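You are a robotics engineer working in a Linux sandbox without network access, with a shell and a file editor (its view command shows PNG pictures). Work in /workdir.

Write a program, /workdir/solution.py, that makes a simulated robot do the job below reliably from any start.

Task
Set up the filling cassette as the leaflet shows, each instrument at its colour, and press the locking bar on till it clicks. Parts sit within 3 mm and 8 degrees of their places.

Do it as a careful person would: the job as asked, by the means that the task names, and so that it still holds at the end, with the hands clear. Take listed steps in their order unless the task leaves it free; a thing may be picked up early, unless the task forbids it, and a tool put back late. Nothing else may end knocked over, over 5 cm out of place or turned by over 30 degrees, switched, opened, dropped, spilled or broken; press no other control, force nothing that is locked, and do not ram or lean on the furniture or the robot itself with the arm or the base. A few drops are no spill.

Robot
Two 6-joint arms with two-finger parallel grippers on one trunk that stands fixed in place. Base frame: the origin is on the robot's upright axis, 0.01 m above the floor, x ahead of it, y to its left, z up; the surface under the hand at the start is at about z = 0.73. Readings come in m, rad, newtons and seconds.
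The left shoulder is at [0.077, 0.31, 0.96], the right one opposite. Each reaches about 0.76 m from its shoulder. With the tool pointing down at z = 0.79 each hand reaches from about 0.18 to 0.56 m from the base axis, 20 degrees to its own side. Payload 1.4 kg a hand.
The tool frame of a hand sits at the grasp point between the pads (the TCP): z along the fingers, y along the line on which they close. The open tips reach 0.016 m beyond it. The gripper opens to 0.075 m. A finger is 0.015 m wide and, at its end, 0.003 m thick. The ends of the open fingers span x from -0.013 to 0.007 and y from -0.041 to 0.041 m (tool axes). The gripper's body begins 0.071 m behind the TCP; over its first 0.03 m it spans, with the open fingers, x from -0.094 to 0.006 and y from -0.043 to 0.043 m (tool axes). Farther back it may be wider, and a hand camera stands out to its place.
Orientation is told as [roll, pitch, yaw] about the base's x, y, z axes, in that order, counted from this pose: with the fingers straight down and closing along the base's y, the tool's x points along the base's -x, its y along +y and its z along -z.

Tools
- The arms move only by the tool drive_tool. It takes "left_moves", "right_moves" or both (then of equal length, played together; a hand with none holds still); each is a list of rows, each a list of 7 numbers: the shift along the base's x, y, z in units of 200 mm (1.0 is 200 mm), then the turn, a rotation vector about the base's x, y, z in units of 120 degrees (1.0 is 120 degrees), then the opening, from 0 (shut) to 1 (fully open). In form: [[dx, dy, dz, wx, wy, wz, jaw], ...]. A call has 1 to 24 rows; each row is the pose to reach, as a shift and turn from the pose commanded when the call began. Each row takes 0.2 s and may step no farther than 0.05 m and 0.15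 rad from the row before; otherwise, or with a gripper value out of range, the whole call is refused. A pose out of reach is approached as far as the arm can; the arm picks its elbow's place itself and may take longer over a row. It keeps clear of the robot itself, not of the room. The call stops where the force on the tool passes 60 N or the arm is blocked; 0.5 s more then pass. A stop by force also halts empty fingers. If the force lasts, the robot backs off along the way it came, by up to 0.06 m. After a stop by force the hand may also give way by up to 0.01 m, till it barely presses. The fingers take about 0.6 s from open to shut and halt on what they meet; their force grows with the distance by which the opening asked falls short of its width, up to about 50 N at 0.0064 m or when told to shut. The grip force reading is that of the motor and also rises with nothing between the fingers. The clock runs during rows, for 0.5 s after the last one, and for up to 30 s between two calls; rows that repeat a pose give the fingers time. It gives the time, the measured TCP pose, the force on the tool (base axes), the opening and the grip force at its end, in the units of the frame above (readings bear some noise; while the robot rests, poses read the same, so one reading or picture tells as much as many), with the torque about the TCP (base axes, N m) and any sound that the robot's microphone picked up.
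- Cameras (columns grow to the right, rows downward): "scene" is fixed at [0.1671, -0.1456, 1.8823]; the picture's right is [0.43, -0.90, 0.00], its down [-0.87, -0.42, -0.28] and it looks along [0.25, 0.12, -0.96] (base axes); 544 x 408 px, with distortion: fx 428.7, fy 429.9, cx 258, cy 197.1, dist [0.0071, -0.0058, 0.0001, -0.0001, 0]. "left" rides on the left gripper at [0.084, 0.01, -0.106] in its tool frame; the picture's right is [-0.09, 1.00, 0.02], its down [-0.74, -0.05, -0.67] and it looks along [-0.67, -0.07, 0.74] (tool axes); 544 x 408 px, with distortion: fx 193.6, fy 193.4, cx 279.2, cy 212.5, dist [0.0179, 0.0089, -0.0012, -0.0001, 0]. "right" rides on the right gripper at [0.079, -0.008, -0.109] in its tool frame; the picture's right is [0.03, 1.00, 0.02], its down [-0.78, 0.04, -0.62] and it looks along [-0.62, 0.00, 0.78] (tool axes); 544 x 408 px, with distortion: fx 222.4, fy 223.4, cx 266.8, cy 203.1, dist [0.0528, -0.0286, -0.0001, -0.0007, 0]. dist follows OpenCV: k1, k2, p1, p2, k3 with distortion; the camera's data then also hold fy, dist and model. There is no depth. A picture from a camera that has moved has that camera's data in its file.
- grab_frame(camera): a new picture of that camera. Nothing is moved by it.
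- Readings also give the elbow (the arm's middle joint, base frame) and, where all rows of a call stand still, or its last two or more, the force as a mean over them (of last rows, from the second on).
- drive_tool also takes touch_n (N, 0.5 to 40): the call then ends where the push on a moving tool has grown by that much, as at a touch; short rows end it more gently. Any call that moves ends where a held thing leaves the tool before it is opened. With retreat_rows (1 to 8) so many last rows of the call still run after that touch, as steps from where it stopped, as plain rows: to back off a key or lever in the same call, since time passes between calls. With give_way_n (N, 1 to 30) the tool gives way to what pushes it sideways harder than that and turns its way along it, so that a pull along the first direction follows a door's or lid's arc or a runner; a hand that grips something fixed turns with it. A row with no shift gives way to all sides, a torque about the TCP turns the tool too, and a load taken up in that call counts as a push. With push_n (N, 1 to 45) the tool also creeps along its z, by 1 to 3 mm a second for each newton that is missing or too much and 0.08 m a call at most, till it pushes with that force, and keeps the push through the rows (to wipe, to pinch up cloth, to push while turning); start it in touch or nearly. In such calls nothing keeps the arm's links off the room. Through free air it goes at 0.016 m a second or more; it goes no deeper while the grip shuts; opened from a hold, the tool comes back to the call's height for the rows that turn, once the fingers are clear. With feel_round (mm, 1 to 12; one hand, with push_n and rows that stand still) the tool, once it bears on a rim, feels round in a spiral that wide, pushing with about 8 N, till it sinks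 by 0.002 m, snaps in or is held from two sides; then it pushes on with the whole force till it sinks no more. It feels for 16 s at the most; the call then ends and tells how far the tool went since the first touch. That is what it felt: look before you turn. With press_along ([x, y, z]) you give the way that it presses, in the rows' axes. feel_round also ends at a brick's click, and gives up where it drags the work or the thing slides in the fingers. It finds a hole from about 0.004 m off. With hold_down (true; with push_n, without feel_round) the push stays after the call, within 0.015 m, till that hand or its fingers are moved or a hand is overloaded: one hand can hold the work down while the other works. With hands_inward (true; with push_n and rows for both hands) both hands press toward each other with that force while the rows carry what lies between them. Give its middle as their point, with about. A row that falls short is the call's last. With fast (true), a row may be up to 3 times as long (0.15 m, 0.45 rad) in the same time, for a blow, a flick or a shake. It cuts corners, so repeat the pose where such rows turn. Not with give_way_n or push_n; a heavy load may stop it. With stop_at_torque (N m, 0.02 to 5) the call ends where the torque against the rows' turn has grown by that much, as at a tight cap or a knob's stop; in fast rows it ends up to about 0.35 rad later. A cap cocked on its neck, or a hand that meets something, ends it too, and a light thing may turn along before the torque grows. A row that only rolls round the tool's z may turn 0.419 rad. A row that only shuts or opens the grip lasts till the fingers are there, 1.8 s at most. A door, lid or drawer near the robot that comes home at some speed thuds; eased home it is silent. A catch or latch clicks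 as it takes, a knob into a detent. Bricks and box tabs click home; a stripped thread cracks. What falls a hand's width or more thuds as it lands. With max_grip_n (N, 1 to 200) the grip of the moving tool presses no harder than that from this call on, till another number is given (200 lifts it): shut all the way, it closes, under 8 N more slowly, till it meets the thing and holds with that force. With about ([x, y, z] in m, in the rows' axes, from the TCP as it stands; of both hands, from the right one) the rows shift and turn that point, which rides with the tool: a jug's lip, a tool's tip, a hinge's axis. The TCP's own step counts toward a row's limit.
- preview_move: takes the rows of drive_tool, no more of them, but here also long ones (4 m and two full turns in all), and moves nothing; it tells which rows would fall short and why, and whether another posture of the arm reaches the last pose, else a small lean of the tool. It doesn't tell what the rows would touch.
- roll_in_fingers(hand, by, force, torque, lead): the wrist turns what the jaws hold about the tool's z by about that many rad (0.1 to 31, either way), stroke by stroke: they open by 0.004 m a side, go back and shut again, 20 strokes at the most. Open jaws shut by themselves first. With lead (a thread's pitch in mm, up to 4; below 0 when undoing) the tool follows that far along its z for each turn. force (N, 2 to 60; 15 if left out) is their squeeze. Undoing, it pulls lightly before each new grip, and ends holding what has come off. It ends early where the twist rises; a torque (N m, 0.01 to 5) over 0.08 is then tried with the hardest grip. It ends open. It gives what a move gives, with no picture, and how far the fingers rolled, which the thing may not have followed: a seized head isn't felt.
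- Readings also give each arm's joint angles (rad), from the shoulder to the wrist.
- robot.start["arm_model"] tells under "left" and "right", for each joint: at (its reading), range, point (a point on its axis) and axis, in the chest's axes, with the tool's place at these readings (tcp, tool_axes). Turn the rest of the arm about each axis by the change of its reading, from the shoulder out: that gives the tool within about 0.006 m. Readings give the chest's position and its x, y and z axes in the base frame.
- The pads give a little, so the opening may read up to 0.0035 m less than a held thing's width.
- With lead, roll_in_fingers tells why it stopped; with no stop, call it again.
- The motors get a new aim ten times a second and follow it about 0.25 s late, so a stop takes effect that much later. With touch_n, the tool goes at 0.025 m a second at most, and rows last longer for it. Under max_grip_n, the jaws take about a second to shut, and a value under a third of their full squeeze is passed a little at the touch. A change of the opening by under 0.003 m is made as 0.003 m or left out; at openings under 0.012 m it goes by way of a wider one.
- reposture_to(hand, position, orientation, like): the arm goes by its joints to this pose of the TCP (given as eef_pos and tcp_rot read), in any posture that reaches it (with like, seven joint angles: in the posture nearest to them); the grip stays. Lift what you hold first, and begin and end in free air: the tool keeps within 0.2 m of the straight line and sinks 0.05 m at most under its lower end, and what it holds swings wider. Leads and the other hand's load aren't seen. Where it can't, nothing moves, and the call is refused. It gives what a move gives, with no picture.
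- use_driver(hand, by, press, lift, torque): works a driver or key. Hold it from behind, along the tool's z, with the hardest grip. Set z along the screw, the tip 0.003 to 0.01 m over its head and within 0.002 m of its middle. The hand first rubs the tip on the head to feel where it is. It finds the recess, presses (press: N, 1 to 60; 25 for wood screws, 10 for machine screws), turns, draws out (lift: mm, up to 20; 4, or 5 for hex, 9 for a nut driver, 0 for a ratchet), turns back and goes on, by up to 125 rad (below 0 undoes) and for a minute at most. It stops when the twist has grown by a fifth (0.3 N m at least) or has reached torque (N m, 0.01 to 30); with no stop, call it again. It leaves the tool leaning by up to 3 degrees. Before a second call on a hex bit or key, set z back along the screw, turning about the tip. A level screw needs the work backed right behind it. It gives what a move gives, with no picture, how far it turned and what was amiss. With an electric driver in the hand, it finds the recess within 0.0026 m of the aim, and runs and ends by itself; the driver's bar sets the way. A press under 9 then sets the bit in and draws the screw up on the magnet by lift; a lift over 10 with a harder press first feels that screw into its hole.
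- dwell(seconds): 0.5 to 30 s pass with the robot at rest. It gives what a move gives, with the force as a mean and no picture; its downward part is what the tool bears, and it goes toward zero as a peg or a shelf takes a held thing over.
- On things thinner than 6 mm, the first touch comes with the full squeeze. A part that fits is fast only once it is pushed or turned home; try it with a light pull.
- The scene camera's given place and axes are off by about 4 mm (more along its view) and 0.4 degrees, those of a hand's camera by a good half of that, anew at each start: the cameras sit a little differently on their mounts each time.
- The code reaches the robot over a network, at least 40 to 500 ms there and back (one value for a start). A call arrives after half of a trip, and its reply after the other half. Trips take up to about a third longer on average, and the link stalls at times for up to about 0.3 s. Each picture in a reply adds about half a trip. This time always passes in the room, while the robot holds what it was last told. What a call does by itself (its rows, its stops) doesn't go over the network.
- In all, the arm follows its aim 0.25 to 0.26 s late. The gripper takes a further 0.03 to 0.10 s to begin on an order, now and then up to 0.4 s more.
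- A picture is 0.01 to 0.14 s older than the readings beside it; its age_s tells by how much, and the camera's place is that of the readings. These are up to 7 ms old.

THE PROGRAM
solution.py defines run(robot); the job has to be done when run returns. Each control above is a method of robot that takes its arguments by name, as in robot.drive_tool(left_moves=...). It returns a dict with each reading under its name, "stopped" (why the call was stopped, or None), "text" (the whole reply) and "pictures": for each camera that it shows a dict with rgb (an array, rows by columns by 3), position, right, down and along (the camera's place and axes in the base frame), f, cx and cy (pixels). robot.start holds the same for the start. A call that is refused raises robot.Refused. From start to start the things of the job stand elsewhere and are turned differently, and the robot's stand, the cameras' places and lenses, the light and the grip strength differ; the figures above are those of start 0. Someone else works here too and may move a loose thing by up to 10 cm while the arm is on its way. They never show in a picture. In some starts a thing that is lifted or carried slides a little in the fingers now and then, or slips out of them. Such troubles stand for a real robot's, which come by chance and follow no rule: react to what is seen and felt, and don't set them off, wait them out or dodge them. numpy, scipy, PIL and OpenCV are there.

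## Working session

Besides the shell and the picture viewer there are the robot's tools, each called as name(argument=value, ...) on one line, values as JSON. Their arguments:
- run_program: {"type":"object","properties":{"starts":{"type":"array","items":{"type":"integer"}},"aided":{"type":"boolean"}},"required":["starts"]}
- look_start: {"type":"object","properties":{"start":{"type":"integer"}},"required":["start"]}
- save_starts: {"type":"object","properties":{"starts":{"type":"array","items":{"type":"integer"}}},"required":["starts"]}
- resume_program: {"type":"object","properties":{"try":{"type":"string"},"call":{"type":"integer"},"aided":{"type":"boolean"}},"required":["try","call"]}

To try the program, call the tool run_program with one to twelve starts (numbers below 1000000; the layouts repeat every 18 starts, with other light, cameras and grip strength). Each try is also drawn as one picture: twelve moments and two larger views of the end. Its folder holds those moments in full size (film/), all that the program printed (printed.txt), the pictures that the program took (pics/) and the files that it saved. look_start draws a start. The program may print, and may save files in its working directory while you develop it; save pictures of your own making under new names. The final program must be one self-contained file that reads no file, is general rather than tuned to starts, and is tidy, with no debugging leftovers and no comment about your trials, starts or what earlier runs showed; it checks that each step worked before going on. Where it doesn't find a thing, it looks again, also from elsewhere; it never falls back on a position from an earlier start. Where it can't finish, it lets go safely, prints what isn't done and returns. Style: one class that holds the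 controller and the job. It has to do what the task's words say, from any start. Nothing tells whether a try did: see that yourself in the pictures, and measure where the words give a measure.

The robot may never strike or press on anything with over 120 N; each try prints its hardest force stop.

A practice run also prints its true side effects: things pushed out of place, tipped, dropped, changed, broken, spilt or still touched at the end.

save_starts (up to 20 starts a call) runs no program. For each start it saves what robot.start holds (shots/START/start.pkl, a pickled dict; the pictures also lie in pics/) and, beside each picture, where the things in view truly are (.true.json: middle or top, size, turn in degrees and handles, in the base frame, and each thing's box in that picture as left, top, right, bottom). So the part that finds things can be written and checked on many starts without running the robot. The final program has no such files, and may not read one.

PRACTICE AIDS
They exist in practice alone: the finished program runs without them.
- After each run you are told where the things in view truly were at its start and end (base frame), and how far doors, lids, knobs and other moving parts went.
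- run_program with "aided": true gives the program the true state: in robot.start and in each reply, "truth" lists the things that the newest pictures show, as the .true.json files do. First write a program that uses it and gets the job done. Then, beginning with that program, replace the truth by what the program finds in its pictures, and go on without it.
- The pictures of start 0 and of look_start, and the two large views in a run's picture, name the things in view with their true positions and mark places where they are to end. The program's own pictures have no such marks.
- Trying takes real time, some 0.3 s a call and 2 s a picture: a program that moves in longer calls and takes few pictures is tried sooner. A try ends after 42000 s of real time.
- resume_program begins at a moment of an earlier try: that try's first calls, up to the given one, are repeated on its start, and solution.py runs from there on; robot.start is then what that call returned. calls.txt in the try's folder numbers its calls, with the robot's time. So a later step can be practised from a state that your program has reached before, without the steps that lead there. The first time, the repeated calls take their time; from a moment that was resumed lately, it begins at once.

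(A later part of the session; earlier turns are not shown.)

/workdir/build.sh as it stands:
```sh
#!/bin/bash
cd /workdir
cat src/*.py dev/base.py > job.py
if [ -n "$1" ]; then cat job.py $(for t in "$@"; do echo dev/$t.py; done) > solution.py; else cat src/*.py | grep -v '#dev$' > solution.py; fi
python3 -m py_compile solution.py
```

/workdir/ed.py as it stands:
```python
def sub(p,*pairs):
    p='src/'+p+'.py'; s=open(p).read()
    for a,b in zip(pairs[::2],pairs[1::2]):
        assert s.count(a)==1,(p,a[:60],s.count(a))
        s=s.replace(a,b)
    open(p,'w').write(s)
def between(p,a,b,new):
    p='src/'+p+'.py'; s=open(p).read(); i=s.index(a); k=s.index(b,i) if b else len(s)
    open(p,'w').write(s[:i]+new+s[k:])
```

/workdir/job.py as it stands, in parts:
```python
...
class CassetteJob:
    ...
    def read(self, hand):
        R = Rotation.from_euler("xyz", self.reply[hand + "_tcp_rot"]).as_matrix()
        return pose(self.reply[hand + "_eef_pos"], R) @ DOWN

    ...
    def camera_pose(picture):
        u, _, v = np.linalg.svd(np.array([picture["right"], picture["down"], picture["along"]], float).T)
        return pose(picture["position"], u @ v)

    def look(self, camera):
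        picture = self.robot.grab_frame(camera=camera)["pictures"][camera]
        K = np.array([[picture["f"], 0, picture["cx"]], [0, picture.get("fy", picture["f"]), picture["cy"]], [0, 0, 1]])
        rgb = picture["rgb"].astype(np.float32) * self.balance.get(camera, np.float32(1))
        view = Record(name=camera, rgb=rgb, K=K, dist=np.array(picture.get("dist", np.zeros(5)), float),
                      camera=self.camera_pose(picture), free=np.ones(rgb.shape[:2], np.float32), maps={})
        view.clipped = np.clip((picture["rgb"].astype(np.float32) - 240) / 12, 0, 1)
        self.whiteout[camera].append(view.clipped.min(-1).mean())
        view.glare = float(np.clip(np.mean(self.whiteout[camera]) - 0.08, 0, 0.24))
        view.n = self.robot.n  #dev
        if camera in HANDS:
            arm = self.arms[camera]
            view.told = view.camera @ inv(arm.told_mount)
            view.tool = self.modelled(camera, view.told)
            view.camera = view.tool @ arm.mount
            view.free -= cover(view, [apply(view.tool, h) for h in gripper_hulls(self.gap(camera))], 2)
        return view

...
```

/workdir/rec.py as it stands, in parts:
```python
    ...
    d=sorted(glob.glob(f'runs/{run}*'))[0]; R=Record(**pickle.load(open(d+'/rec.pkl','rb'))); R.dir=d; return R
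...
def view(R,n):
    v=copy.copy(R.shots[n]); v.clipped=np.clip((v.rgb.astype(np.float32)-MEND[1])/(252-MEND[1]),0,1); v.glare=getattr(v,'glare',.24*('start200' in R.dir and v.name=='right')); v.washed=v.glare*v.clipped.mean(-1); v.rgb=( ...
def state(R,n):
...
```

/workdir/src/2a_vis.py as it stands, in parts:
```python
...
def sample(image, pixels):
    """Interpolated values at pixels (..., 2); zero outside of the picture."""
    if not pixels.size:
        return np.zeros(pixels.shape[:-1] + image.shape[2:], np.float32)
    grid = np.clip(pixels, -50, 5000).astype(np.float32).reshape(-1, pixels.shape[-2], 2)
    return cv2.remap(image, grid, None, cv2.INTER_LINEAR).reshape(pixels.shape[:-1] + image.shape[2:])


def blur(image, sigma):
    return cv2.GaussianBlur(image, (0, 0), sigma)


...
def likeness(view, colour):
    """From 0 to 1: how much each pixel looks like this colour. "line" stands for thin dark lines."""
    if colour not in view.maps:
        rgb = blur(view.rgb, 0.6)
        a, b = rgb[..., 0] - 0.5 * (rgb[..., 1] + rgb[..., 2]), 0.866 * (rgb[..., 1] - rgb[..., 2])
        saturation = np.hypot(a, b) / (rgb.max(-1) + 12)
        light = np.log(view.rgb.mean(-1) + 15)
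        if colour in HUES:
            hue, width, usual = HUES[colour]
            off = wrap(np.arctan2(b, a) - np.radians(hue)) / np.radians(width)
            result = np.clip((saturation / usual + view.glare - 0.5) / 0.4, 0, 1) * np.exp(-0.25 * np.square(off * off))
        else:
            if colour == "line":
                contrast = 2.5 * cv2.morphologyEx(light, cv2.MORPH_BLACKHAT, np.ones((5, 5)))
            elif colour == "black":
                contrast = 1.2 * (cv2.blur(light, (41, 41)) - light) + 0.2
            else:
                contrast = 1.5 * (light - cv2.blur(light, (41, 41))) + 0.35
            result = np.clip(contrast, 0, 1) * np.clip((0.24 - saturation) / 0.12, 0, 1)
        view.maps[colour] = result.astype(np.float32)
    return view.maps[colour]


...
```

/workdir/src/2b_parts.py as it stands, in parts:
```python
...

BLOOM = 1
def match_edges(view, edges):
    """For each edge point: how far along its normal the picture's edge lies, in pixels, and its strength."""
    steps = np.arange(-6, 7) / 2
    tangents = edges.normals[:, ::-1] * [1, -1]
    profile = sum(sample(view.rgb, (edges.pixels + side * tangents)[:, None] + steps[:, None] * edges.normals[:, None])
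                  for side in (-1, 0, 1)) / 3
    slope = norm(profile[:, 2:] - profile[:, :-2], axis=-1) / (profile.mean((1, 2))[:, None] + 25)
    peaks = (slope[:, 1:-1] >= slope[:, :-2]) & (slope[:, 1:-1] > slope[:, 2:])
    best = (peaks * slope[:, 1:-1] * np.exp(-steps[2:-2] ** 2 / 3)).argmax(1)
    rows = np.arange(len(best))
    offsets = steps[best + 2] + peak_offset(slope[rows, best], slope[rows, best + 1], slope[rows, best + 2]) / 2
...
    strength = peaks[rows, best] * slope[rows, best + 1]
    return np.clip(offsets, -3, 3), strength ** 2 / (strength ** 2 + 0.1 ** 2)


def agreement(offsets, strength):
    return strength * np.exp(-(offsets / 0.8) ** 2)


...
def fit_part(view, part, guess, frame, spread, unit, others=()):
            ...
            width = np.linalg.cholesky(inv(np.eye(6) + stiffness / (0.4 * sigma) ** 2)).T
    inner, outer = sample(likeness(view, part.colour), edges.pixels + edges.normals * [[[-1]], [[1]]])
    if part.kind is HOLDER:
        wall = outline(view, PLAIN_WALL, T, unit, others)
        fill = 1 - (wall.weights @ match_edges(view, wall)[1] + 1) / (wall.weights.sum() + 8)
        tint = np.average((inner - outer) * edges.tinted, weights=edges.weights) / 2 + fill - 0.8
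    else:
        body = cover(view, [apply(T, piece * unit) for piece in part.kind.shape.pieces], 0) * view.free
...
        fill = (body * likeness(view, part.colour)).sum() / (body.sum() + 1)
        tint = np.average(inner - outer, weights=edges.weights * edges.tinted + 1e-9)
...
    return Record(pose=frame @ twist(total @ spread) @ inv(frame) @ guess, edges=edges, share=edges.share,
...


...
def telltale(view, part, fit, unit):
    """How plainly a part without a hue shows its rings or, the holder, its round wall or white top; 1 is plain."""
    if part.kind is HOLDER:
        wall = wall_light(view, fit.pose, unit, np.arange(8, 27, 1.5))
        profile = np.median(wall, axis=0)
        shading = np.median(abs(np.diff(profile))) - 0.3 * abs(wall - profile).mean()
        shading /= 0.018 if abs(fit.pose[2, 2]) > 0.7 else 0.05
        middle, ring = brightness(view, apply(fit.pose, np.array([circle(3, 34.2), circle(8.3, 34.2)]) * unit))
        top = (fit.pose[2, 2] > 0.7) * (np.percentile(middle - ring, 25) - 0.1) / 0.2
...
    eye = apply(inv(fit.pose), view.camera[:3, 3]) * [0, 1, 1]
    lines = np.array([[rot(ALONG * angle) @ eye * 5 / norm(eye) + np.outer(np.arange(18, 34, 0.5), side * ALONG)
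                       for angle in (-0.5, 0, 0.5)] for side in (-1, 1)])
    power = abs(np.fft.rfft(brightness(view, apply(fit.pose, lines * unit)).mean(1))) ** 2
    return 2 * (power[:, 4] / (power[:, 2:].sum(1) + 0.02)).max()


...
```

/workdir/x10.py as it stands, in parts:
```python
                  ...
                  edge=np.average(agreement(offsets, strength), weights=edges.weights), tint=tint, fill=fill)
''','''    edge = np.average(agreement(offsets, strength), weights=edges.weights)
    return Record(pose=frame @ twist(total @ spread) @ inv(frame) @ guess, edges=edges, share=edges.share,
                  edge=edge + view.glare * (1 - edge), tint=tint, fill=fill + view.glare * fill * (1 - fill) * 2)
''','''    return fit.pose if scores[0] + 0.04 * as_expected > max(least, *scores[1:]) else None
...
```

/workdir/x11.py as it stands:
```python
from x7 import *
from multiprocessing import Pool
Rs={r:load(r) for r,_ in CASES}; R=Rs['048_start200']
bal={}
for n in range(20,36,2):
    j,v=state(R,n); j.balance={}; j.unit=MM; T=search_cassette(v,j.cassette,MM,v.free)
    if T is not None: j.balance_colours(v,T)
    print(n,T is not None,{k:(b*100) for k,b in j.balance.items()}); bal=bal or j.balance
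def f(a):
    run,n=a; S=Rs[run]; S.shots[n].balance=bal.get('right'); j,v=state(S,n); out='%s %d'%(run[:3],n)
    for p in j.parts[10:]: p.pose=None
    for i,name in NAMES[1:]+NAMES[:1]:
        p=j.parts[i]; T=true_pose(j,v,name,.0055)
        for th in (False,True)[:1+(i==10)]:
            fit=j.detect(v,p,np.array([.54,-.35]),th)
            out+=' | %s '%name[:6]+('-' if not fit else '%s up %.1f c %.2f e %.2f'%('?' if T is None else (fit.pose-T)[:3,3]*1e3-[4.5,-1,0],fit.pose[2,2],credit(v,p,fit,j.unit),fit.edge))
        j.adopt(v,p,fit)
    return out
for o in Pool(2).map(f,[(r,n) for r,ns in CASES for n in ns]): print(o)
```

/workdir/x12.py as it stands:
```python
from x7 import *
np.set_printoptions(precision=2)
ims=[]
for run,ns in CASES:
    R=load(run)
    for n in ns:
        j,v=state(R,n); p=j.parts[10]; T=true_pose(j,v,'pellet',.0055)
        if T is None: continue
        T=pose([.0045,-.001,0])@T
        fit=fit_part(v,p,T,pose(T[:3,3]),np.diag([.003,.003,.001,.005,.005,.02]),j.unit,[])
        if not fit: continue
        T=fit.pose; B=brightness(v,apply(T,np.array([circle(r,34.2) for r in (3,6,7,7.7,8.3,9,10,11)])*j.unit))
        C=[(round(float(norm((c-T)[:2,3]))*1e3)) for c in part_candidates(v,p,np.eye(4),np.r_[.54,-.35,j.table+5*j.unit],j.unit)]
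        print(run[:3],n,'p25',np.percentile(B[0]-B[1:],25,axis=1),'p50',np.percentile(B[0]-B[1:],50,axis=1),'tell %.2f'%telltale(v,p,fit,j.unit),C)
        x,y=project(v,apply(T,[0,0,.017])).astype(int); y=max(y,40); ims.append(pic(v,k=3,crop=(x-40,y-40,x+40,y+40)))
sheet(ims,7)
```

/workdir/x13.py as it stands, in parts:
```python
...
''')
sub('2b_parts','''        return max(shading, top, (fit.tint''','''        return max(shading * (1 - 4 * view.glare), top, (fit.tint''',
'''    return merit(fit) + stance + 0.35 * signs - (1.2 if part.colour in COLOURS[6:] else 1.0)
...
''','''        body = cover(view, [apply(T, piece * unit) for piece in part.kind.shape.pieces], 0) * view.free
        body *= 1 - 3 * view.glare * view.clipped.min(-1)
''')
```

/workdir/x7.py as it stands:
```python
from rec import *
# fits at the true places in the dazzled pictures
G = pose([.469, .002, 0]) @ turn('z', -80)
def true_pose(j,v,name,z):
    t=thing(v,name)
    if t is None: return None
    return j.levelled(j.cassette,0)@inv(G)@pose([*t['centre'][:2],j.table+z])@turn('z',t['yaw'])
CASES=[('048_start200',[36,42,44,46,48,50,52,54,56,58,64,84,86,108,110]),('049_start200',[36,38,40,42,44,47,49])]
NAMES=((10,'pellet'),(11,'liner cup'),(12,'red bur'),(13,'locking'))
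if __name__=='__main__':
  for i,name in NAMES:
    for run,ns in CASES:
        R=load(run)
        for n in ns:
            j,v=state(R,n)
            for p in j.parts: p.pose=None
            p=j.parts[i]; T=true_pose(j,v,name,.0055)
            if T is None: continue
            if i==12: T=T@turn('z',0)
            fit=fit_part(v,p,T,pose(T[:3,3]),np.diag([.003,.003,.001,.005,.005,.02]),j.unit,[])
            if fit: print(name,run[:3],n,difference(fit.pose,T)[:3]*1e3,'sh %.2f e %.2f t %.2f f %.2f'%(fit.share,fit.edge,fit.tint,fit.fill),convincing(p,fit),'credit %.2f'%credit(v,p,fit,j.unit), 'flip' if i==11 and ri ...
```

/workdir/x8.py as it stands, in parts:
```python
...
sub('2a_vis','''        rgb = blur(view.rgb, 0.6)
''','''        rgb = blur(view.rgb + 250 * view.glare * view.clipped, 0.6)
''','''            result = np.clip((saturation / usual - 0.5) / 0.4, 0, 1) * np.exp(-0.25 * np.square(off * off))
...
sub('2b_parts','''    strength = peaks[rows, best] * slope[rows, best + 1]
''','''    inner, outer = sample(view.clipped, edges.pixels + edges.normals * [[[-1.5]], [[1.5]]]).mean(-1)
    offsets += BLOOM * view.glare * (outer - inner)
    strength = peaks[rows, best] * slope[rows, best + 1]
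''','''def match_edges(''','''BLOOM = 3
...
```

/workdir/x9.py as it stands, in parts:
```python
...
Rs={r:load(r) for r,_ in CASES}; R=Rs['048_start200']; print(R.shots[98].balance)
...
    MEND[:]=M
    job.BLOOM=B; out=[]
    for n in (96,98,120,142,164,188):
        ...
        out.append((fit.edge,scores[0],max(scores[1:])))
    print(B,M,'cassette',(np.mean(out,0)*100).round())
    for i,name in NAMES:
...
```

View /workdir/v/a.png

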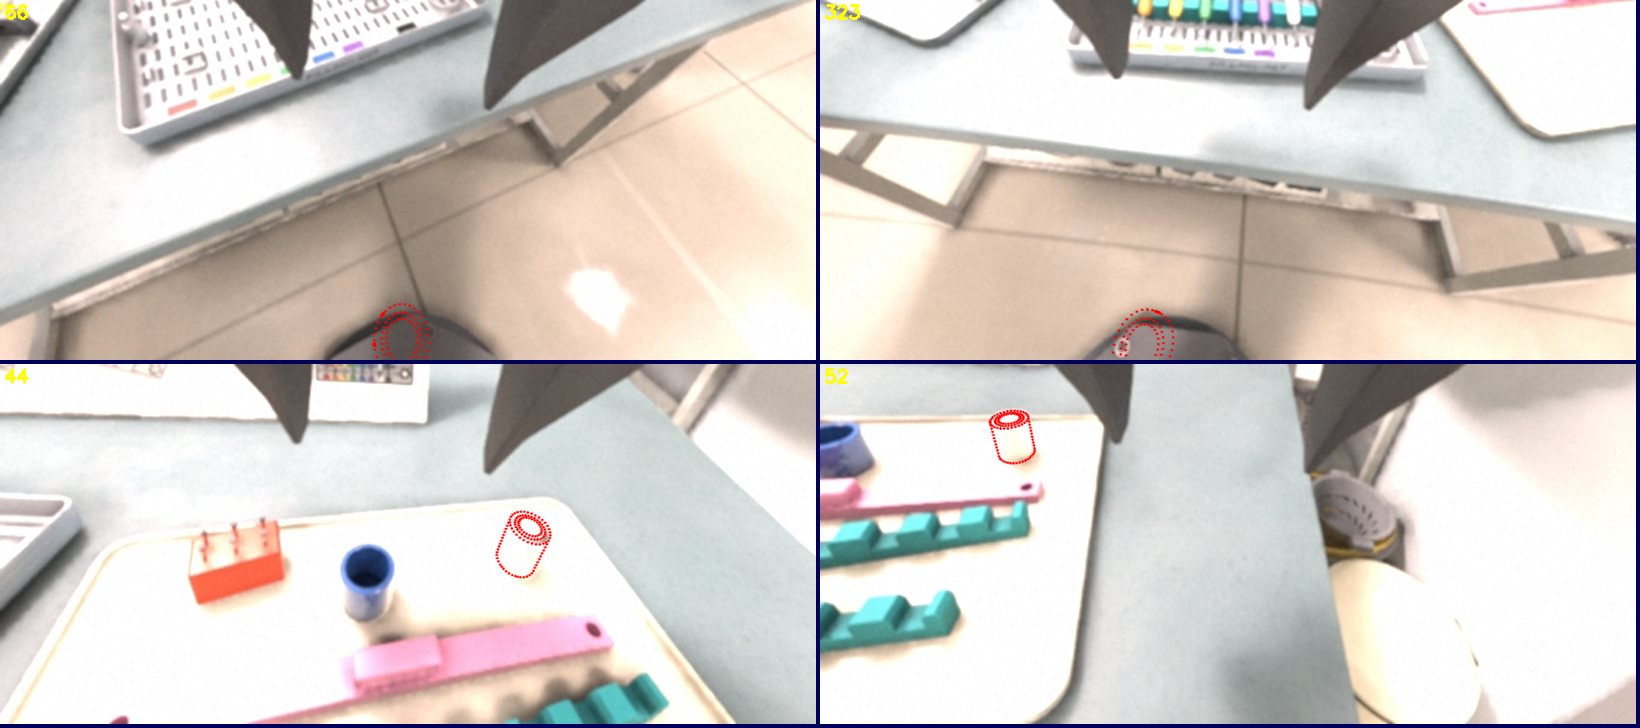

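```bash
cd /workdir && cat > x14.py <<'E'
from ed import *
sub('2a_vis','blur(view.rgb + 250 * view.glare * view.clipped, 0.6)','blur(view.rgb, 0.6)')
sub('2b_parts','''    inner, outer = sample(view.clipped, edges.pixels + edges.normals * [[[-1.5]], [[1.5]]]).mean(-1)
    offsets += 3 * view.glare * (outer - inner)
''','''    inner, outer = sample(view.washed, edges.pixels + edges.normals * [[[-1.5]], [[1.5]]])
    offsets += BLOOM * (outer - inner)
''','def match_edges(','BLOOM = 1\ndef match_edges(',
'''        body *= 1 - 3 * view.glare * view.clipped.min(-1)
''','''        body *= 1 - 3 * view.washed
''','''    edge = np.average(agreement(offsets, strength), weights=edges.weights)
''','''    washed = sample(view.washed, edges.pixels + edges.normals * [[[-1.5]], [[1.5]]]).max(0)
    edge = np.average(washed + (1 - washed) * agreement(offsets, strength), weights=edges.weights)
''','edge=edge + view.glare * (1 - edge),','edge=edge,')
E
python3 x14.py; ./build.sh full; python3 - <<'E'
s=open('/workdir/rec.py').read()
s=s.replace("v.rgb=v.rgb.astype(np.float32)*","v.washed=v.glare*v.clipped.mean(-1); v.rgb=(v.rgb.astype(np.float32)+MEND[0]*v.glare*v.clipped)*").replace("-240)/12","-MEND[1])/(252-MEND[1])").replace("def view(R,n)","MEND=[250,240]\ndef view(R,n)")
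open('/workdir/rec.py','w').write(s)
s=open('/workdir/x9.py').read()
s=s.replace("for B in (0,2,3,4,5):\n","for B,M in ((0,[250,240]),(1.5,[250,240]),(3,[250,240]),(0,[400,225]),(1.5,[400,225]),(1.5,[250,225])):\n    MEND[:]=M\n").replace("print(B,","print(B,M,")
open('/workdir/x9.py','w').write(s)
E
python3 x9.py
```

```text
None
0 [250, 240] cassette [65. 36. 24.]
    pellet [ 46.  18.  91. 100. -10.]
    liner cup [51. 12. 57. 73. 18.]
    red bur [ 65.  44.  97. 100.  63.]
    locking [56.  7. 42. 58. 18.]
1.5 [250, 240] cassette [65. 39. 26.]
    pellet [ 48.  18.  90. 100.  -8.]
    liner cup [55. 12. 57. 82. 22.]
    red bur [ 65.  44.  97. 100.  64.]
    locking [56.  8. 42. 58. 19.]
3 [250, 240] cassette [60. 39. 26.]
    pellet [ 47.  17.  90. 100. -13.]
    liner cup [57. 11. 57. 82. 23.]
    red bur [ 64.  43.  96. 100.  62.]
    locking [54.  9. 42. 42. 17.]
0 [400, 225] cassette [62. 36. 25.]
    pellet [ 46.  20.  93. 100.  -9.]
    liner cup [52. 14. 57. 91. 21.]
    red bur [ 60.  41.  97. 100.  56.]
    locking [56.  7. 40. 50. 18.]
1.5 [400, 225] cassette [61. 39. 26.]
    pellet [ 48.  20.  93. 100.  -9.]
    liner cup [ 56.  13.  57. 100.  24.]
    red bur [ 59.  43.  97. 100.  57.]
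    locking [54.  8. 40. 33. 17.]
1.5 [250, 225] cassette [63. 38. 25.]
    pellet [ 46.  21.  94. 100. -10.]
    liner cup [ 55.  12.  57. 100.  23.]
    red bur [ 62.  44.  97. 100.  61.]
    locking [56.  7. 40. 50. 17.]
```

```bash
cd /workdir && cat > x15.py <<'E'
from ed import *
sub('2b_parts','''    inner, outer = sample(view.washed, edges.pixels + edges.normals * [[[-1.5]], [[1.5]]])
    offsets += BLOOM * (outer - inner)
''','','BLOOM = 1\n','',
'''(np.percentile(middle - ring, 25) - 0.1) / 0.2''','''(np.percentile(middle - ring, 25) * (1 + 6 * view.glare) - 0.1) / 0.2''')
between('3a_job','''        rgb = picture["rgb"].astype(np.float32) * self.balance''','''        view.n = self.robot.n  #dev''','''        view = Record(name=camera, K=K, dist=np.array(picture.get("dist", np.zeros(5)), float), maps={},
                      camera=self.camera_pose(picture), free=np.ones(picture["rgb"].shape[:2], np.float32))
        self.develop(view, picture["rgb"].astype(np.float32))
''')
sub('3a_job','''    def look(self, camera):
''','''    def develop(self, view, rgb):
        """Balances a picture's colours. Glare tells how overexposed the camera is; its highlights are then spread."""
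        self.whiteout[view.name].append((rgb.min(-1) > 245).mean())
        view.glare = float(np.clip(np.mean(self.whiteout[view.name][:8]) - 0.1, 0, 0.24))
        clipped = view.glare * np.clip((rgb - 228) / 24, 0, 1)
        view.rgb = (rgb + 300 * clipped) * self.balance.get(view.name, np.float32(1))
        view.washed = clipped.mean(-1)

    def look(self, camera):
''')
E
python3 x15.py; ./build.sh full; sed -i 's/MEND=\[250,240\]/MEND=[300,228]/; s/v.glare=getattr(v,.glare.,\(.*right.)\)); /v.glare=\1; /' rec.py; grep -n "glare" rec.py | cut -c1-260; sed -i "s/('049_start200',\[36,38,40,42,44,47,49\])/('049_start200',[36,38,40,42,44,47]),('050_start200',[44,52,56,66,323,336,358])/" x7.py; python3 x12.py | cut -c1-220; OMP_NUM_THREADS=1 python3 x11.py | tail -28 | sed 's/red bu[^|]*|//'
```

```text
10:    v=copy.copy(R.shots[n]); v.clipped=np.clip((v.rgb.astype(np.float32)-MEND[1])/(252-MEND[1]),0,1); v.glare=.24*('start200' in R.dir and v.name=='right'); v.washed=v.glare*v.clipped.mean(-1); v.rgb=(v.rgb.astype(np.float32)+MEND[0]*v.glare*v.clipped)*(1 i
048 36 p25 [-0.  0.  0.  0.  0.  0.  0.] p50 [0.   0.   0.01 0.02 0.01 0.01 0.01] tell 0.04 [93, 175, 152, 135, 90, 124, 194, 183, 129]
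048 42 p25 [0.   0.   0.   0.   0.02 0.03 0.03] p50 [0.   0.   0.01 0.02 0.06 0.09 0.08] tell 0.03 [93, 140, 186, 122, 126, 140, 129, 97, 119]
048 44 p25 [0.   0.   0.01 0.05 0.13 0.11 0.07] p50 [0.01 0.01 0.03 0.08 0.16 0.22 0.17] tell 0.17 [93, 39, 2, 128, 182, 108, 159, 171, 185]
048 46 p25 [-0.   -0.   -0.    0.02  0.04  0.   -0.  ] p50 [0.   0.02 0.09 0.09 0.07 0.03 0.  ] tell 0.35 [93, 91, 132, 95, 80, 3, 120, 129, 129]
048 48 p25 [ 0.  0.  0.  0.  0.  0. -0.] p50 [0. 0. 0. 0. 0. 0. 0.] tell 0.32 [95, 182, 167, 198, 101, 122, 172, 149, 84]
048 50 p25 [-0. -0. -0. -0. -0. -0. -0.] p50 [ 0.  0.  0.  0.  0.  0. -0.] tell 0.06 [94, 143, 131, 151, 31, 64, 142, 106, 77]
048 52 p25 [-0.01 -0.02 -0.01 -0.    0.    0.   -0.01] p50 [ 0.    0.05  0.08  0.12  0.09  0.02 -0.  ] tell 0.82 [96, 162, 95, 134, 169, 30, 167, 213, 181]
048 54 p25 [-0.    0.    0.02  0.09  0.16  0.05  0.  ] p50 [0.   0.14 0.37 0.38 0.3  0.15 0.04] tell 0.77 [3, 94, 79, 140, 91, 90, 148, 115, 69]
048 56 p25 [0.   0.   0.04 0.1  0.18 0.13 0.05] p50 [0.   0.01 0.06 0.16 0.26 0.29 0.18] tell 0.66 [95, 39, 3, 101, 167, 217, 187, 151, 162]
048 58 p25 [-0. -0. -0. -0. -0.  0.  0.] p50 [0.05 0.05 0.05 0.06 0.09 0.16 0.16] tell 0.00 [98, 130, 168, 210, 104, 190, 227, 187, 134]
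048 64 p25 [-0.    0.06  0.34  0.32  0.06 -0.   -0.  ] p50 [-0.    0.08  0.46  0.45  0.1   0.    0.  ] tell 3.36 [5, 37, 83, 26, 41, 39]
048 84 p25 [-0. -0. -0. -0. -0. -0. -0.] p50 [-0.  0.  0.  0.  0.  0. -0.] tell 0.21 [97, 168, 77, 121, 38, 205, 129, 84, 71]
048 108 p25 [-0.   -0.   -0.   -0.    0.    0.01  0.  ] p50 [0.   0.   0.   0.01 0.03 0.06 0.03] tell 0.13 [95, 38, 100, 105, 159, 169, 138, 163, 212]
049 36 p25 [-0.    0.    0.03  0.15  0.13  0.02  0.  ] p50 [0.   0.09 0.21 0.28 0.28 0.13 0.01] tell 1.32 [1, 77, 92, 137, 149, 97, 49, 93, 111]
049 38 p25 [-0.    0.    0.01  0.08  0.07  0.01  0.  ] p50 [0.   0.06 0.18 0.2  0.19 0.03 0.01] tell 0.58 [98, 2, 86, 89, 92, 79, 125, 117, 149]
049 40 p25 [ 0.    0.    0.01  0.01  0.   -0.   -0.  ] p50 [0.   0.01 0.06 0.1  0.03 0.   0.  ] tell 0.57 [93, 114, 80, 175, 82, 3, 145, 79, 120]
049 42 p25 [-0. -0. -0. -0. -0. -0. -0.] p50 [0. 0. 0. 0. 0. 0. 0.] tell 0.33 [92, 79, 88, 105, 124, 82, 146, 144, 130]
049 44 p25 [-0.    0.    0.16  0.28  0.07 -0.   -0.  ] p50 [0.   0.08 0.32 0.37 0.13 0.   0.  ] tell 2.94 [4, 125, 57, 101, 59, 116, 80, 69, 80]
049 47 p25 [-0.    0.05  0.23  0.32  0.08 -0.   -0.  ] p50 [-0.    0.1   0.36  0.38  0.12 -0.    0.  ] tell 3.37 [5, 119, 84, 56, 103, 117, 92, 80, 36]
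050 44 p25 [-0.    0.    0.01  0.06  0.05  0.   -0.  ] p50 [0.   0.06 0.17 0.17 0.11 0.03 0.  ] tell 0.56 [94, 3, 139, 129, 113, 106, 155, 160, 81]
050 52 p25 [-0. -0. -0. -0.  0.  0.  0.] p50 [0.   0.   0.   0.01 0.01 0.01 0.03] tell 0.05 [129, 92, 3, 98, 84, 141, 104, 101, 66]
050 56 p25 [-0.    0.01  0.05  0.07  0.1   0.    0.  ] p50 [0.   0.04 0.12 0.27 0.23 0.03 0.03] tell 0.70 [4, 139, 99, 67, 141, 21, 103, 75, 173]
050 323 p25 [-0.79 -0.79 -0.79 -0.88 -1.19 -1.32 -1.36] p50 [0. 0. 0. 0. 0. 0. 0.] tell 0.00 [104, 154, 228, 137, 172, 70, 29, 47, 97]
048 36 | liner  [ 3.6  0.6 -3.8] up 1.0 c 0.29 e 0.55 |  lockin - | pellet - | pellet -
048 42 | liner  [ 3.4  0.1 -3.3] up 1.0 c 0.22 e 0.49 |  lockin [-15.6  -9.5   5.4] up -0.0 c 0.10 e 0.43 | pellet - | pellet -
048 44 | liner  [ 2.1 -0.3 -2.4] up 1.0 c 0.10 e 0.46 |  lockin - | pellet - | pellet -
048 46 | liner  [ 3.3  1.5 -5. ] up 1.0 c 0.41 e 0.58 |  lockin - | pellet - | pellet -
048 48 | liner  [ 3.2 -2.8 -4. ] up 1.0 c 0.33 e 0.55 |  lockin - | pellet - | pellet -
048 50 | liner  [ 1.2 -3.1 -4. ] up 1.0 c 0.35 e 0.54 |  lockin - | pellet - | pellet -
048 52 | liner  [ 4.9 -1.1 -5.5] up 1.0 c 0.37 e 0.54 |  lockin - | pellet - | pellet -
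048 54 | liner  [ 1.9 -0.9 -3.9] up 1.0 c 0.41 e 0.59 |  lockin [ 1.1 -2.5 -3.1] up 1.0 c 0.22 e 0.49 | pellet [ 1.6 -1.3 -1.9] up 1.0 c 0.01 e 0.50 | pellet [ 1.6 -1.3 -1.9] up 1.0 c 0.01 e 0.50
048 56 | liner  [ 3.  -1.6 -2.6] up 1.0 c 0.27 e 0.51 |  lockin - | pellet - | pellet -
048 58 | liner  - |  lockin [ 0.1 -1.5  0.3] up 1.0 c 0.28 e 0.47 | pellet - | pellet -
048 64 | liner  - |  lockin - | pellet [-0.  -2.1  2.7] up 1.0 c 0.40 e 0.54 | pellet [-0.  -2.1  2.7] up 1.0 c 0.40 e 0.54
048 84 | liner  [ 2.3 -3.5 -3.9] up 1.0 c 0.34 e 0.54 |  lockin [-0.6 -0.9 -0. ] up 1.0 c 0.23 e 0.48 | pellet - | pellet -
048 86 | liner  [ 9.9  4.1 -3.8] up 1.0 c 0.24 e 0.58 |  lockin - | pellet - | pellet -
048 108 | liner  [ 2.7  2.6 -2.5] up 1.0 c 0.16 e 0.49 |  lockin [-16.8  -6.9   5.6] up -0.0 c 0.22 e 0.52 | pellet - | pellet -
048 110 | liner  [ 9.7  3.6 -4.4] up 1.0 c 0.20 e 0.55 |  lockin - | pellet - | pellet -
049 36 | liner  [-0.3  0.3  0.8] up 1.0 c 0.41 e 0.63 |  lockin - | pellet [ 3.2  0.2 -2.1] up 1.0 c 0.19 e 0.50 | pellet [ 3.2  0.2 -2.1] up 1.0 c 0.19 e 0.50
049 38 | liner  [1.4 0.1 0.1] up 1.0 c 0.35 e 0.58 |  lockin - | pellet - | pellet [-4.2 -4.2  5.5] up 1.0 c -0.02 e 0.49
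049 40 | liner  [13.5 20.1 24.1] up -1.0 c 0.04 e 0.45 |  lockin - | pellet - | pellet [ 2.2 -0.6 -0.2] up 1.0 c -0.13 e 0.41
049 42 | liner  [13.8 20.1 24.7] up -1.0 c 0.04 e 0.45 |  lockin - | pellet - | pellet -
049 44 | liner  - |  lockin - | pellet [-2.6  0.9  4.5] up 1.0 c 0.38 e 0.56 | pellet [-2.6  0.9  4.5] up 1.0 c 0.38 e 0.56
049 47 | liner  [-0.2  1.8  0.6] up 1.0 c 0.23 e 0.53 |  lockin - | pellet [-1.7  1.5  2.9] up 1.0 c 0.46 e 0.59 | pellet [-1.7  1.5  2.9] up 1.0 c 0.46 e 0.59
050 44 | liner  [ 1.6  0.5 -4. ] up 1.0 c 0.39 e 0.56 |  lockin [-0.6 -0.  -0.2] up 1.0 c 0.16 e 0.48 | pellet - | pellet [ 1.4  0.7 -0.9] up 1.0 c -0.10 e 0.45
050 52 | liner  - |  lockin - | pellet - | pellet -
050 56 | liner  - |  lockin - | pellet [-1.2 -2.7  3.1] up 1.0 c 0.04 e 0.51 | pellet [-4.9 -3.9  6.4] up 1.0 c 0.25 e 0.55
050 66 | liner  - |  lockin - | pellet - | pellet -
050 323 | liner  [ 15.7 -16.7  24.5] up -1.0 c 0.01 e 0.41 |  lockin [-2.7  5.4 -1.1] up 1.0 c 0.24 e 0.55 | pellet - | pellet -
050 336 | liner  - |  lockin - | pellet - | pellet -
050 358 | liner  [ 17.1 -17.6  24.5] up -1.0 c 0.05 e 0.43 |  lockin [-2.7  7.  -1. ] up 1.0 c 0.18 e 0.52 | pellet - | pellet -Traceback (most recent call last):
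  File "/workdir/x12.py", line 15, in <module>
    x,y=project(v,apply(T,[0,0,.017])).astype(int); y=max(y,40); ims.append(pic(v,k=3,crop=(x-40,y-40,x+40,y+40)))
                                                                            ~~~^^^^^^^^^^^^^^^^^^^^^^^^^^^^^^^^^^
  File "/workdir/rec.py", line 19, in pic
    x0,y0,x1,y1=crop; im=cv2.resize(np.clip(v.rgb[y0:y1,x0:x1,::-1],0,255).astype(np.uint8),None,fx=k,fy=k,interpolation=cv2.INTER_CUBIC)
                         ~~~~~~~~~~^^^^^^^^^^^^^^^^^^^^^^^^^^^^^^^^^^^^^^^^^^^^^^^^^^^^^^^^^^^^^^^^^^^^^^^^^^^^^^^^^^^^^^^^^^^^^^^^^^^^^^
cv2.error: OpenCV(4.12.0) /io/opencv/modules/imgproc/src/resize.cpp:4208: error: (-215:Assertion failed) !ssize.empty() in function 'resize'
```

```bash
cd /workdir && ls && cat build.sh && wc -l src/* solution_v11.py && diff -r src src_v11
```

```text
__pycache__
a1.pkl
a1.py
a2.py
a3.py
b1.pkl
b1.py
b10.py
b11.py
b12.npy
b12.py
b13.py
b14.py
b2.py
b3.py
b3_0.pkl
b3_1.pkl
b3_10.pkl
b3_11.pkl
b3_12.pkl
b3_13.pkl
b3_2.pkl
b3_3.pkl
b3_4.pkl
b3_5.pkl
b3_6.pkl
b3_7.pkl
b3_8.pkl
b3_9.pkl
b4.py
b5.py
b6.py
b7.py
b8.py
b9.npy
b9.py
bias.npy
bias.py
blocked.py
brief.py
build.sh
c1.py
c2.pkl
c2.py
cal1.pkl
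cal16.pkl
cal7.pkl
cam.py
cas0.py
cr.py
dev
drops.py
e1.py
e10.py
e11.py
e12.py
e13.py
e14.py
e15.py
e16.py
e17.py
e18.py
e19.py
e2.py
e20.py
e21.py
e22.pkl
e22.py
e23.py
e23.txt
e24.py
e25.py
e26.py
e27.py
e28.py
e29.pkl
e29.py
e3.py
e30.py
e35.txt
e4.npy
e4.py
e42.txt
e44.txt
e45.txt
e5.py
e6.py
e7.py
e8.npy
e8.py
e9.py
eall.txt
ed.py
ends.py
fin.py
g1.pkl
g1.py
g2.py
g3.py
h1.pkl
h1.py
h2.out
h2.pkl
h2.py
h3.pkl
h3.py
h4.py
h5.py
h6.py
hcases.pkl
hcases_lying.pkl
hd.py
hp.py
hp2.py
hq.py
hr.py
hr2.py
hs.py
ht.py
ht_old.txt
j1.py
j2.py
j3.py
j4.pkl
j4.py
j5.py
job.py
k1.py
k2.py
kin.py
log.txt
m1.py
m2.py
m3.py
m4.pkl
m4.py
m5.py
m6.py
moved.py
nogrip.pkl
p1.py
p2.py
p3.py
p4.py
p5.py
p6.py
p7.py
p8.py
pics
press.pkl
presstest.py
q1.py
q10.py
q11.py
q12.py
q12a.txt
q12b.txt
q13.py
q14.py
q15.py
q16.py
q17.py
q18.py
q19.py
q2.py
q20.py
q20.txt
q21.py
q22.py
q23.pkl
q23.py
q24.py
q3.py
q4.py
q5.py
q6.py
q7.py
q8.py
q9.py
railseq.py
rec.py
runs
seg.sh
shots
show.py
side.py
slip.py
solution.py
solution_v10.py
solution_v11.py
solution_v7.py
solution_v8.py
solution_v9.py
src
src_v10
src_v11
src_v2
src_v3
src_v4
src_v5
src_v6
src_v7
src_v8
src_v8a
src_v8b
src_v8pre
src_v9
start0
t1.py
t2.py
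t3.py
t4.py
tab.py
tab.txt
tomo.py
v
w1.py
w10.py
w11.pkl
w11.py
w12.py
w13.py
w14.py
w2.py
w3.py
w4.py
w5.py
w6.py
w7.py
w8.py
w9.py
x1.py
x10.py
x11.py
x12.py
x13.py
x14.py
x15.py
x2.py
x3.py
x4.py
x5.py
x6.py
x7.py
x8.py
x9.py
xp.py
z.py
#!/bin/bash
cd /workdir
cat src/*.py dev/base.py > job.py
if [ -n "$1" ]; then cat job.py $(for t in "$@"; do echo dev/$t.py; done) > solution.py; else cat src/*.py | grep -v '#dev$' > solution.py; fi
python3 -m py_compile solution.py
   165 src/1a_geo.py
   187 src/1b_shapes.py
   211 src/2a_vis.py
   366 src/2b_parts.py
    76 src/2c_plan.py
   249 src/3a_job.py
   382 src/3b_job.py
   379 src/3c_job.py
  1979 solution_v11.py
  3994 total
diff -r src/2a_vis.py src_v11/2a_vis.py
57c57
<             result = np.clip((saturation / usual + view.glare - 0.5) / 0.4, 0, 1) * np.exp(-0.25 * np.square(off * off))
---
>             result = np.clip((saturation / usual - 0.5) / 0.4, 0, 1) * np.exp(-0.25 * np.square(off * off))
diff -r src/2b_parts.py src_v11/2b_parts.py
140d139
<         body *= 1 - 3 * view.washed
143,144d141
<     washed = sample(view.washed, edges.pixels + edges.normals * [[[-1.5]], [[1.5]]]).max(0)
<     edge = np.average(washed + (1 - washed) * agreement(offsets, strength), weights=edges.weights)
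146c143
<                   edge=edge, tint=tint, fill=fill)
---
>                   edge=np.average(agreement(offsets, strength), weights=edges.weights), tint=tint, fill=fill)
163c160
<     return fit.pose if scores[0] + 0.04 * as_expected > max(least * (1 - view.glare), *scores[1:]) else None
---
>     return fit.pose if scores[0] + 0.04 * as_expected > max(least, *scores[1:]) else None
273,274c270,271
<         top = (fit.pose[2, 2] > 0.7) * (np.percentile(middle - ring, 25) * (1 + 6 * view.glare) - 0.1) / 0.2
<         return max(shading * (1 - 4 * view.glare), top, (fit.tint - fit.fill + 0.8) / 0.1, 0)
---
>         top = (fit.pose[2, 2] > 0.7) * (np.percentile(middle - ring, 25) - 0.1) / 0.2
>         return max(shading, top, (fit.tint - fit.fill + 0.8) / 0.1, 0)
288,289c285
<     doubt = (0.35 + 1.5 * view.glare) * (1 - signs)
<     return merit(fit) + stance - doubt - (0.85 if part.colour in COLOURS[6:] else 0.65)
---
>     return merit(fit) + stance + 0.35 * signs - (1.2 if part.colour in COLOURS[6:] else 1.0)
diff -r src/3a_job.py src_v11/3a_job.py
22d21
<         self.whiteout = {camera: [] for camera in robot.start["pictures"]}
132,139d130
<     def develop(self, view, rgb):
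<         """Balances a picture's colours. Glare tells how overexposed the camera is; its highlights are then spread."""
<         self.whiteout[view.name].append((rgb.min(-1) > 245).mean())
<         view.glare = float(np.clip(np.mean(self.whiteout[view.name][:8]) - 0.1, 0, 0.24))
<         clipped = view.glare * np.clip((rgb - 228) / 24, 0, 1)
<         view.rgb = (rgb + 300 * clipped) * self.balance.get(view.name, np.float32(1))
<         view.washed = clipped.mean(-1)
< 
143,145c134,136
<         view = Record(name=camera, K=K, dist=np.array(picture.get("dist", np.zeros(5)), float), maps={},
<                       camera=self.camera_pose(picture), free=np.ones(picture["rgb"].shape[:2], np.float32))
<         self.develop(view, picture["rgb"].astype(np.float32))
---
>         rgb = picture["rgb"].astype(np.float32) * self.balance.get(camera, np.float32(1))
>         view = Record(name=camera, rgb=rgb, K=K, dist=np.array(picture.get("dist", np.zeros(5)), float),
>                       camera=self.camera_pose(picture), free=np.ones(rgb.shape[:2], np.float32), maps={})
```

```bash
cd /workdir && cat x11.py && cat ends.py && cat ed.py
```

```text
from x7 import *
from multiprocessing import Pool
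Rs={r:load(r) for r,_ in CASES}; R=Rs['048_start200']
bal={}
for n in range(20,36,2):
    j,v=state(R,n); j.balance={}; j.unit=MM; T=search_cassette(v,j.cassette,MM,v.free)
    if T is not None: j.balance_colours(v,T)
    print(n,T is not None,{k:(b*100) for k,b in j.balance.items()}); bal=bal or j.balance
def f(a):
    run,n=a; S=Rs[run]; S.shots[n].balance=bal.get('right'); j,v=state(S,n); out='%s %d'%(run[:3],n)
    for p in j.parts[10:]: p.pose=None
    for i,name in NAMES[1:]+NAMES[:1]:
        p=j.parts[i]; T=true_pose(j,v,name,.0055)
        for th in (False,True)[:1+(i==10)]:
            fit=j.detect(v,p,np.array([.54,-.35]),th)
            out+=' | %s '%name[:6]+('-' if not fit else '%s up %.1f c %.2f e %.2f'%('?' if T is None else (fit.pose-T)[:3,3]*1e3-[4.5,-1,0],fit.pose[2,2],credit(v,p,fit,j.unit),fit.edge))
        j.adopt(v,p,fit)
    return out
for o in Pool(2).map(f,[(r,n) for r,ns in CASES for n in ns]): print(o)
# offsets of the true end positions from the seats; rows: cassette, 2 rails, red..black, stand, cup, holder, bar (x y z yaw)
import sys, numpy as np
from scipy.optimize import least_squares
N=['rail','rail','red','or','ye','gr','bl','pu','wh','bk','stand','cup','hold','bar']
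S=np.array([(-24,40),(-24,-40)]+[(-115+26*k,0) for k in range(8)]+[(117,55),(117,-3),(117,-60),(-24,0)],float)
for line in open(sys.argv[1]):
    name,rest=line.split(':'); A=np.array([[float(x) for x in r.split()] for r in rest.split(';')]); c=A[0]; P=A[1:]
    def local(v):
        a=np.radians(c[3]+v[0]); R=np.array([[np.cos(a),np.sin(a)],[-np.sin(a),np.cos(a)]])
        L=(P[:,:2]-c[:2])@R.T; s=S.copy(); s[:2,1]=40*np.sign(L[:2,1]); return L-s*v[1]
    def f(v):
        E=local(v); E[2:10,1]=0; return E.ravel()
    v=least_squares(f,[0,1],bounds=([-.5,.8],[.5,1.2])).x; E=local(v); d=np.linalg.norm(E,axis=1)
    yaw=(P[:,3]-c[3]+90)%180-90; yaw[2]=(P[2,3]-c[3]+180)%360-180; yaw[11:13]=0
    print(name,'scale %.3f worst %.1f (%s) yaw %.0f'%(v[1],d.max(),N[d.argmax()],abs(yaw).max()),'dz',(P[:,2]-c[2]).astype(int),'along',E[2:10,1].round(1))
def sub(p,*pairs):
    p='src/'+p+'.py'; s=open(p).read()
    for a,b in zip(pairs[::2],pairs[1::2]):
        assert s.count(a)==1,(p,a[:60],s.count(a))
        s=s.replace(a,b)
    open(p,'w').write(s)
def between(p,a,b,new):
    p='src/'+p+'.py'; s=open(p).read(); i=s.index(a); k=s.index(b,i) if b else len(s)
    open(p,'w').write(s[:i]+new+s[k:])
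```

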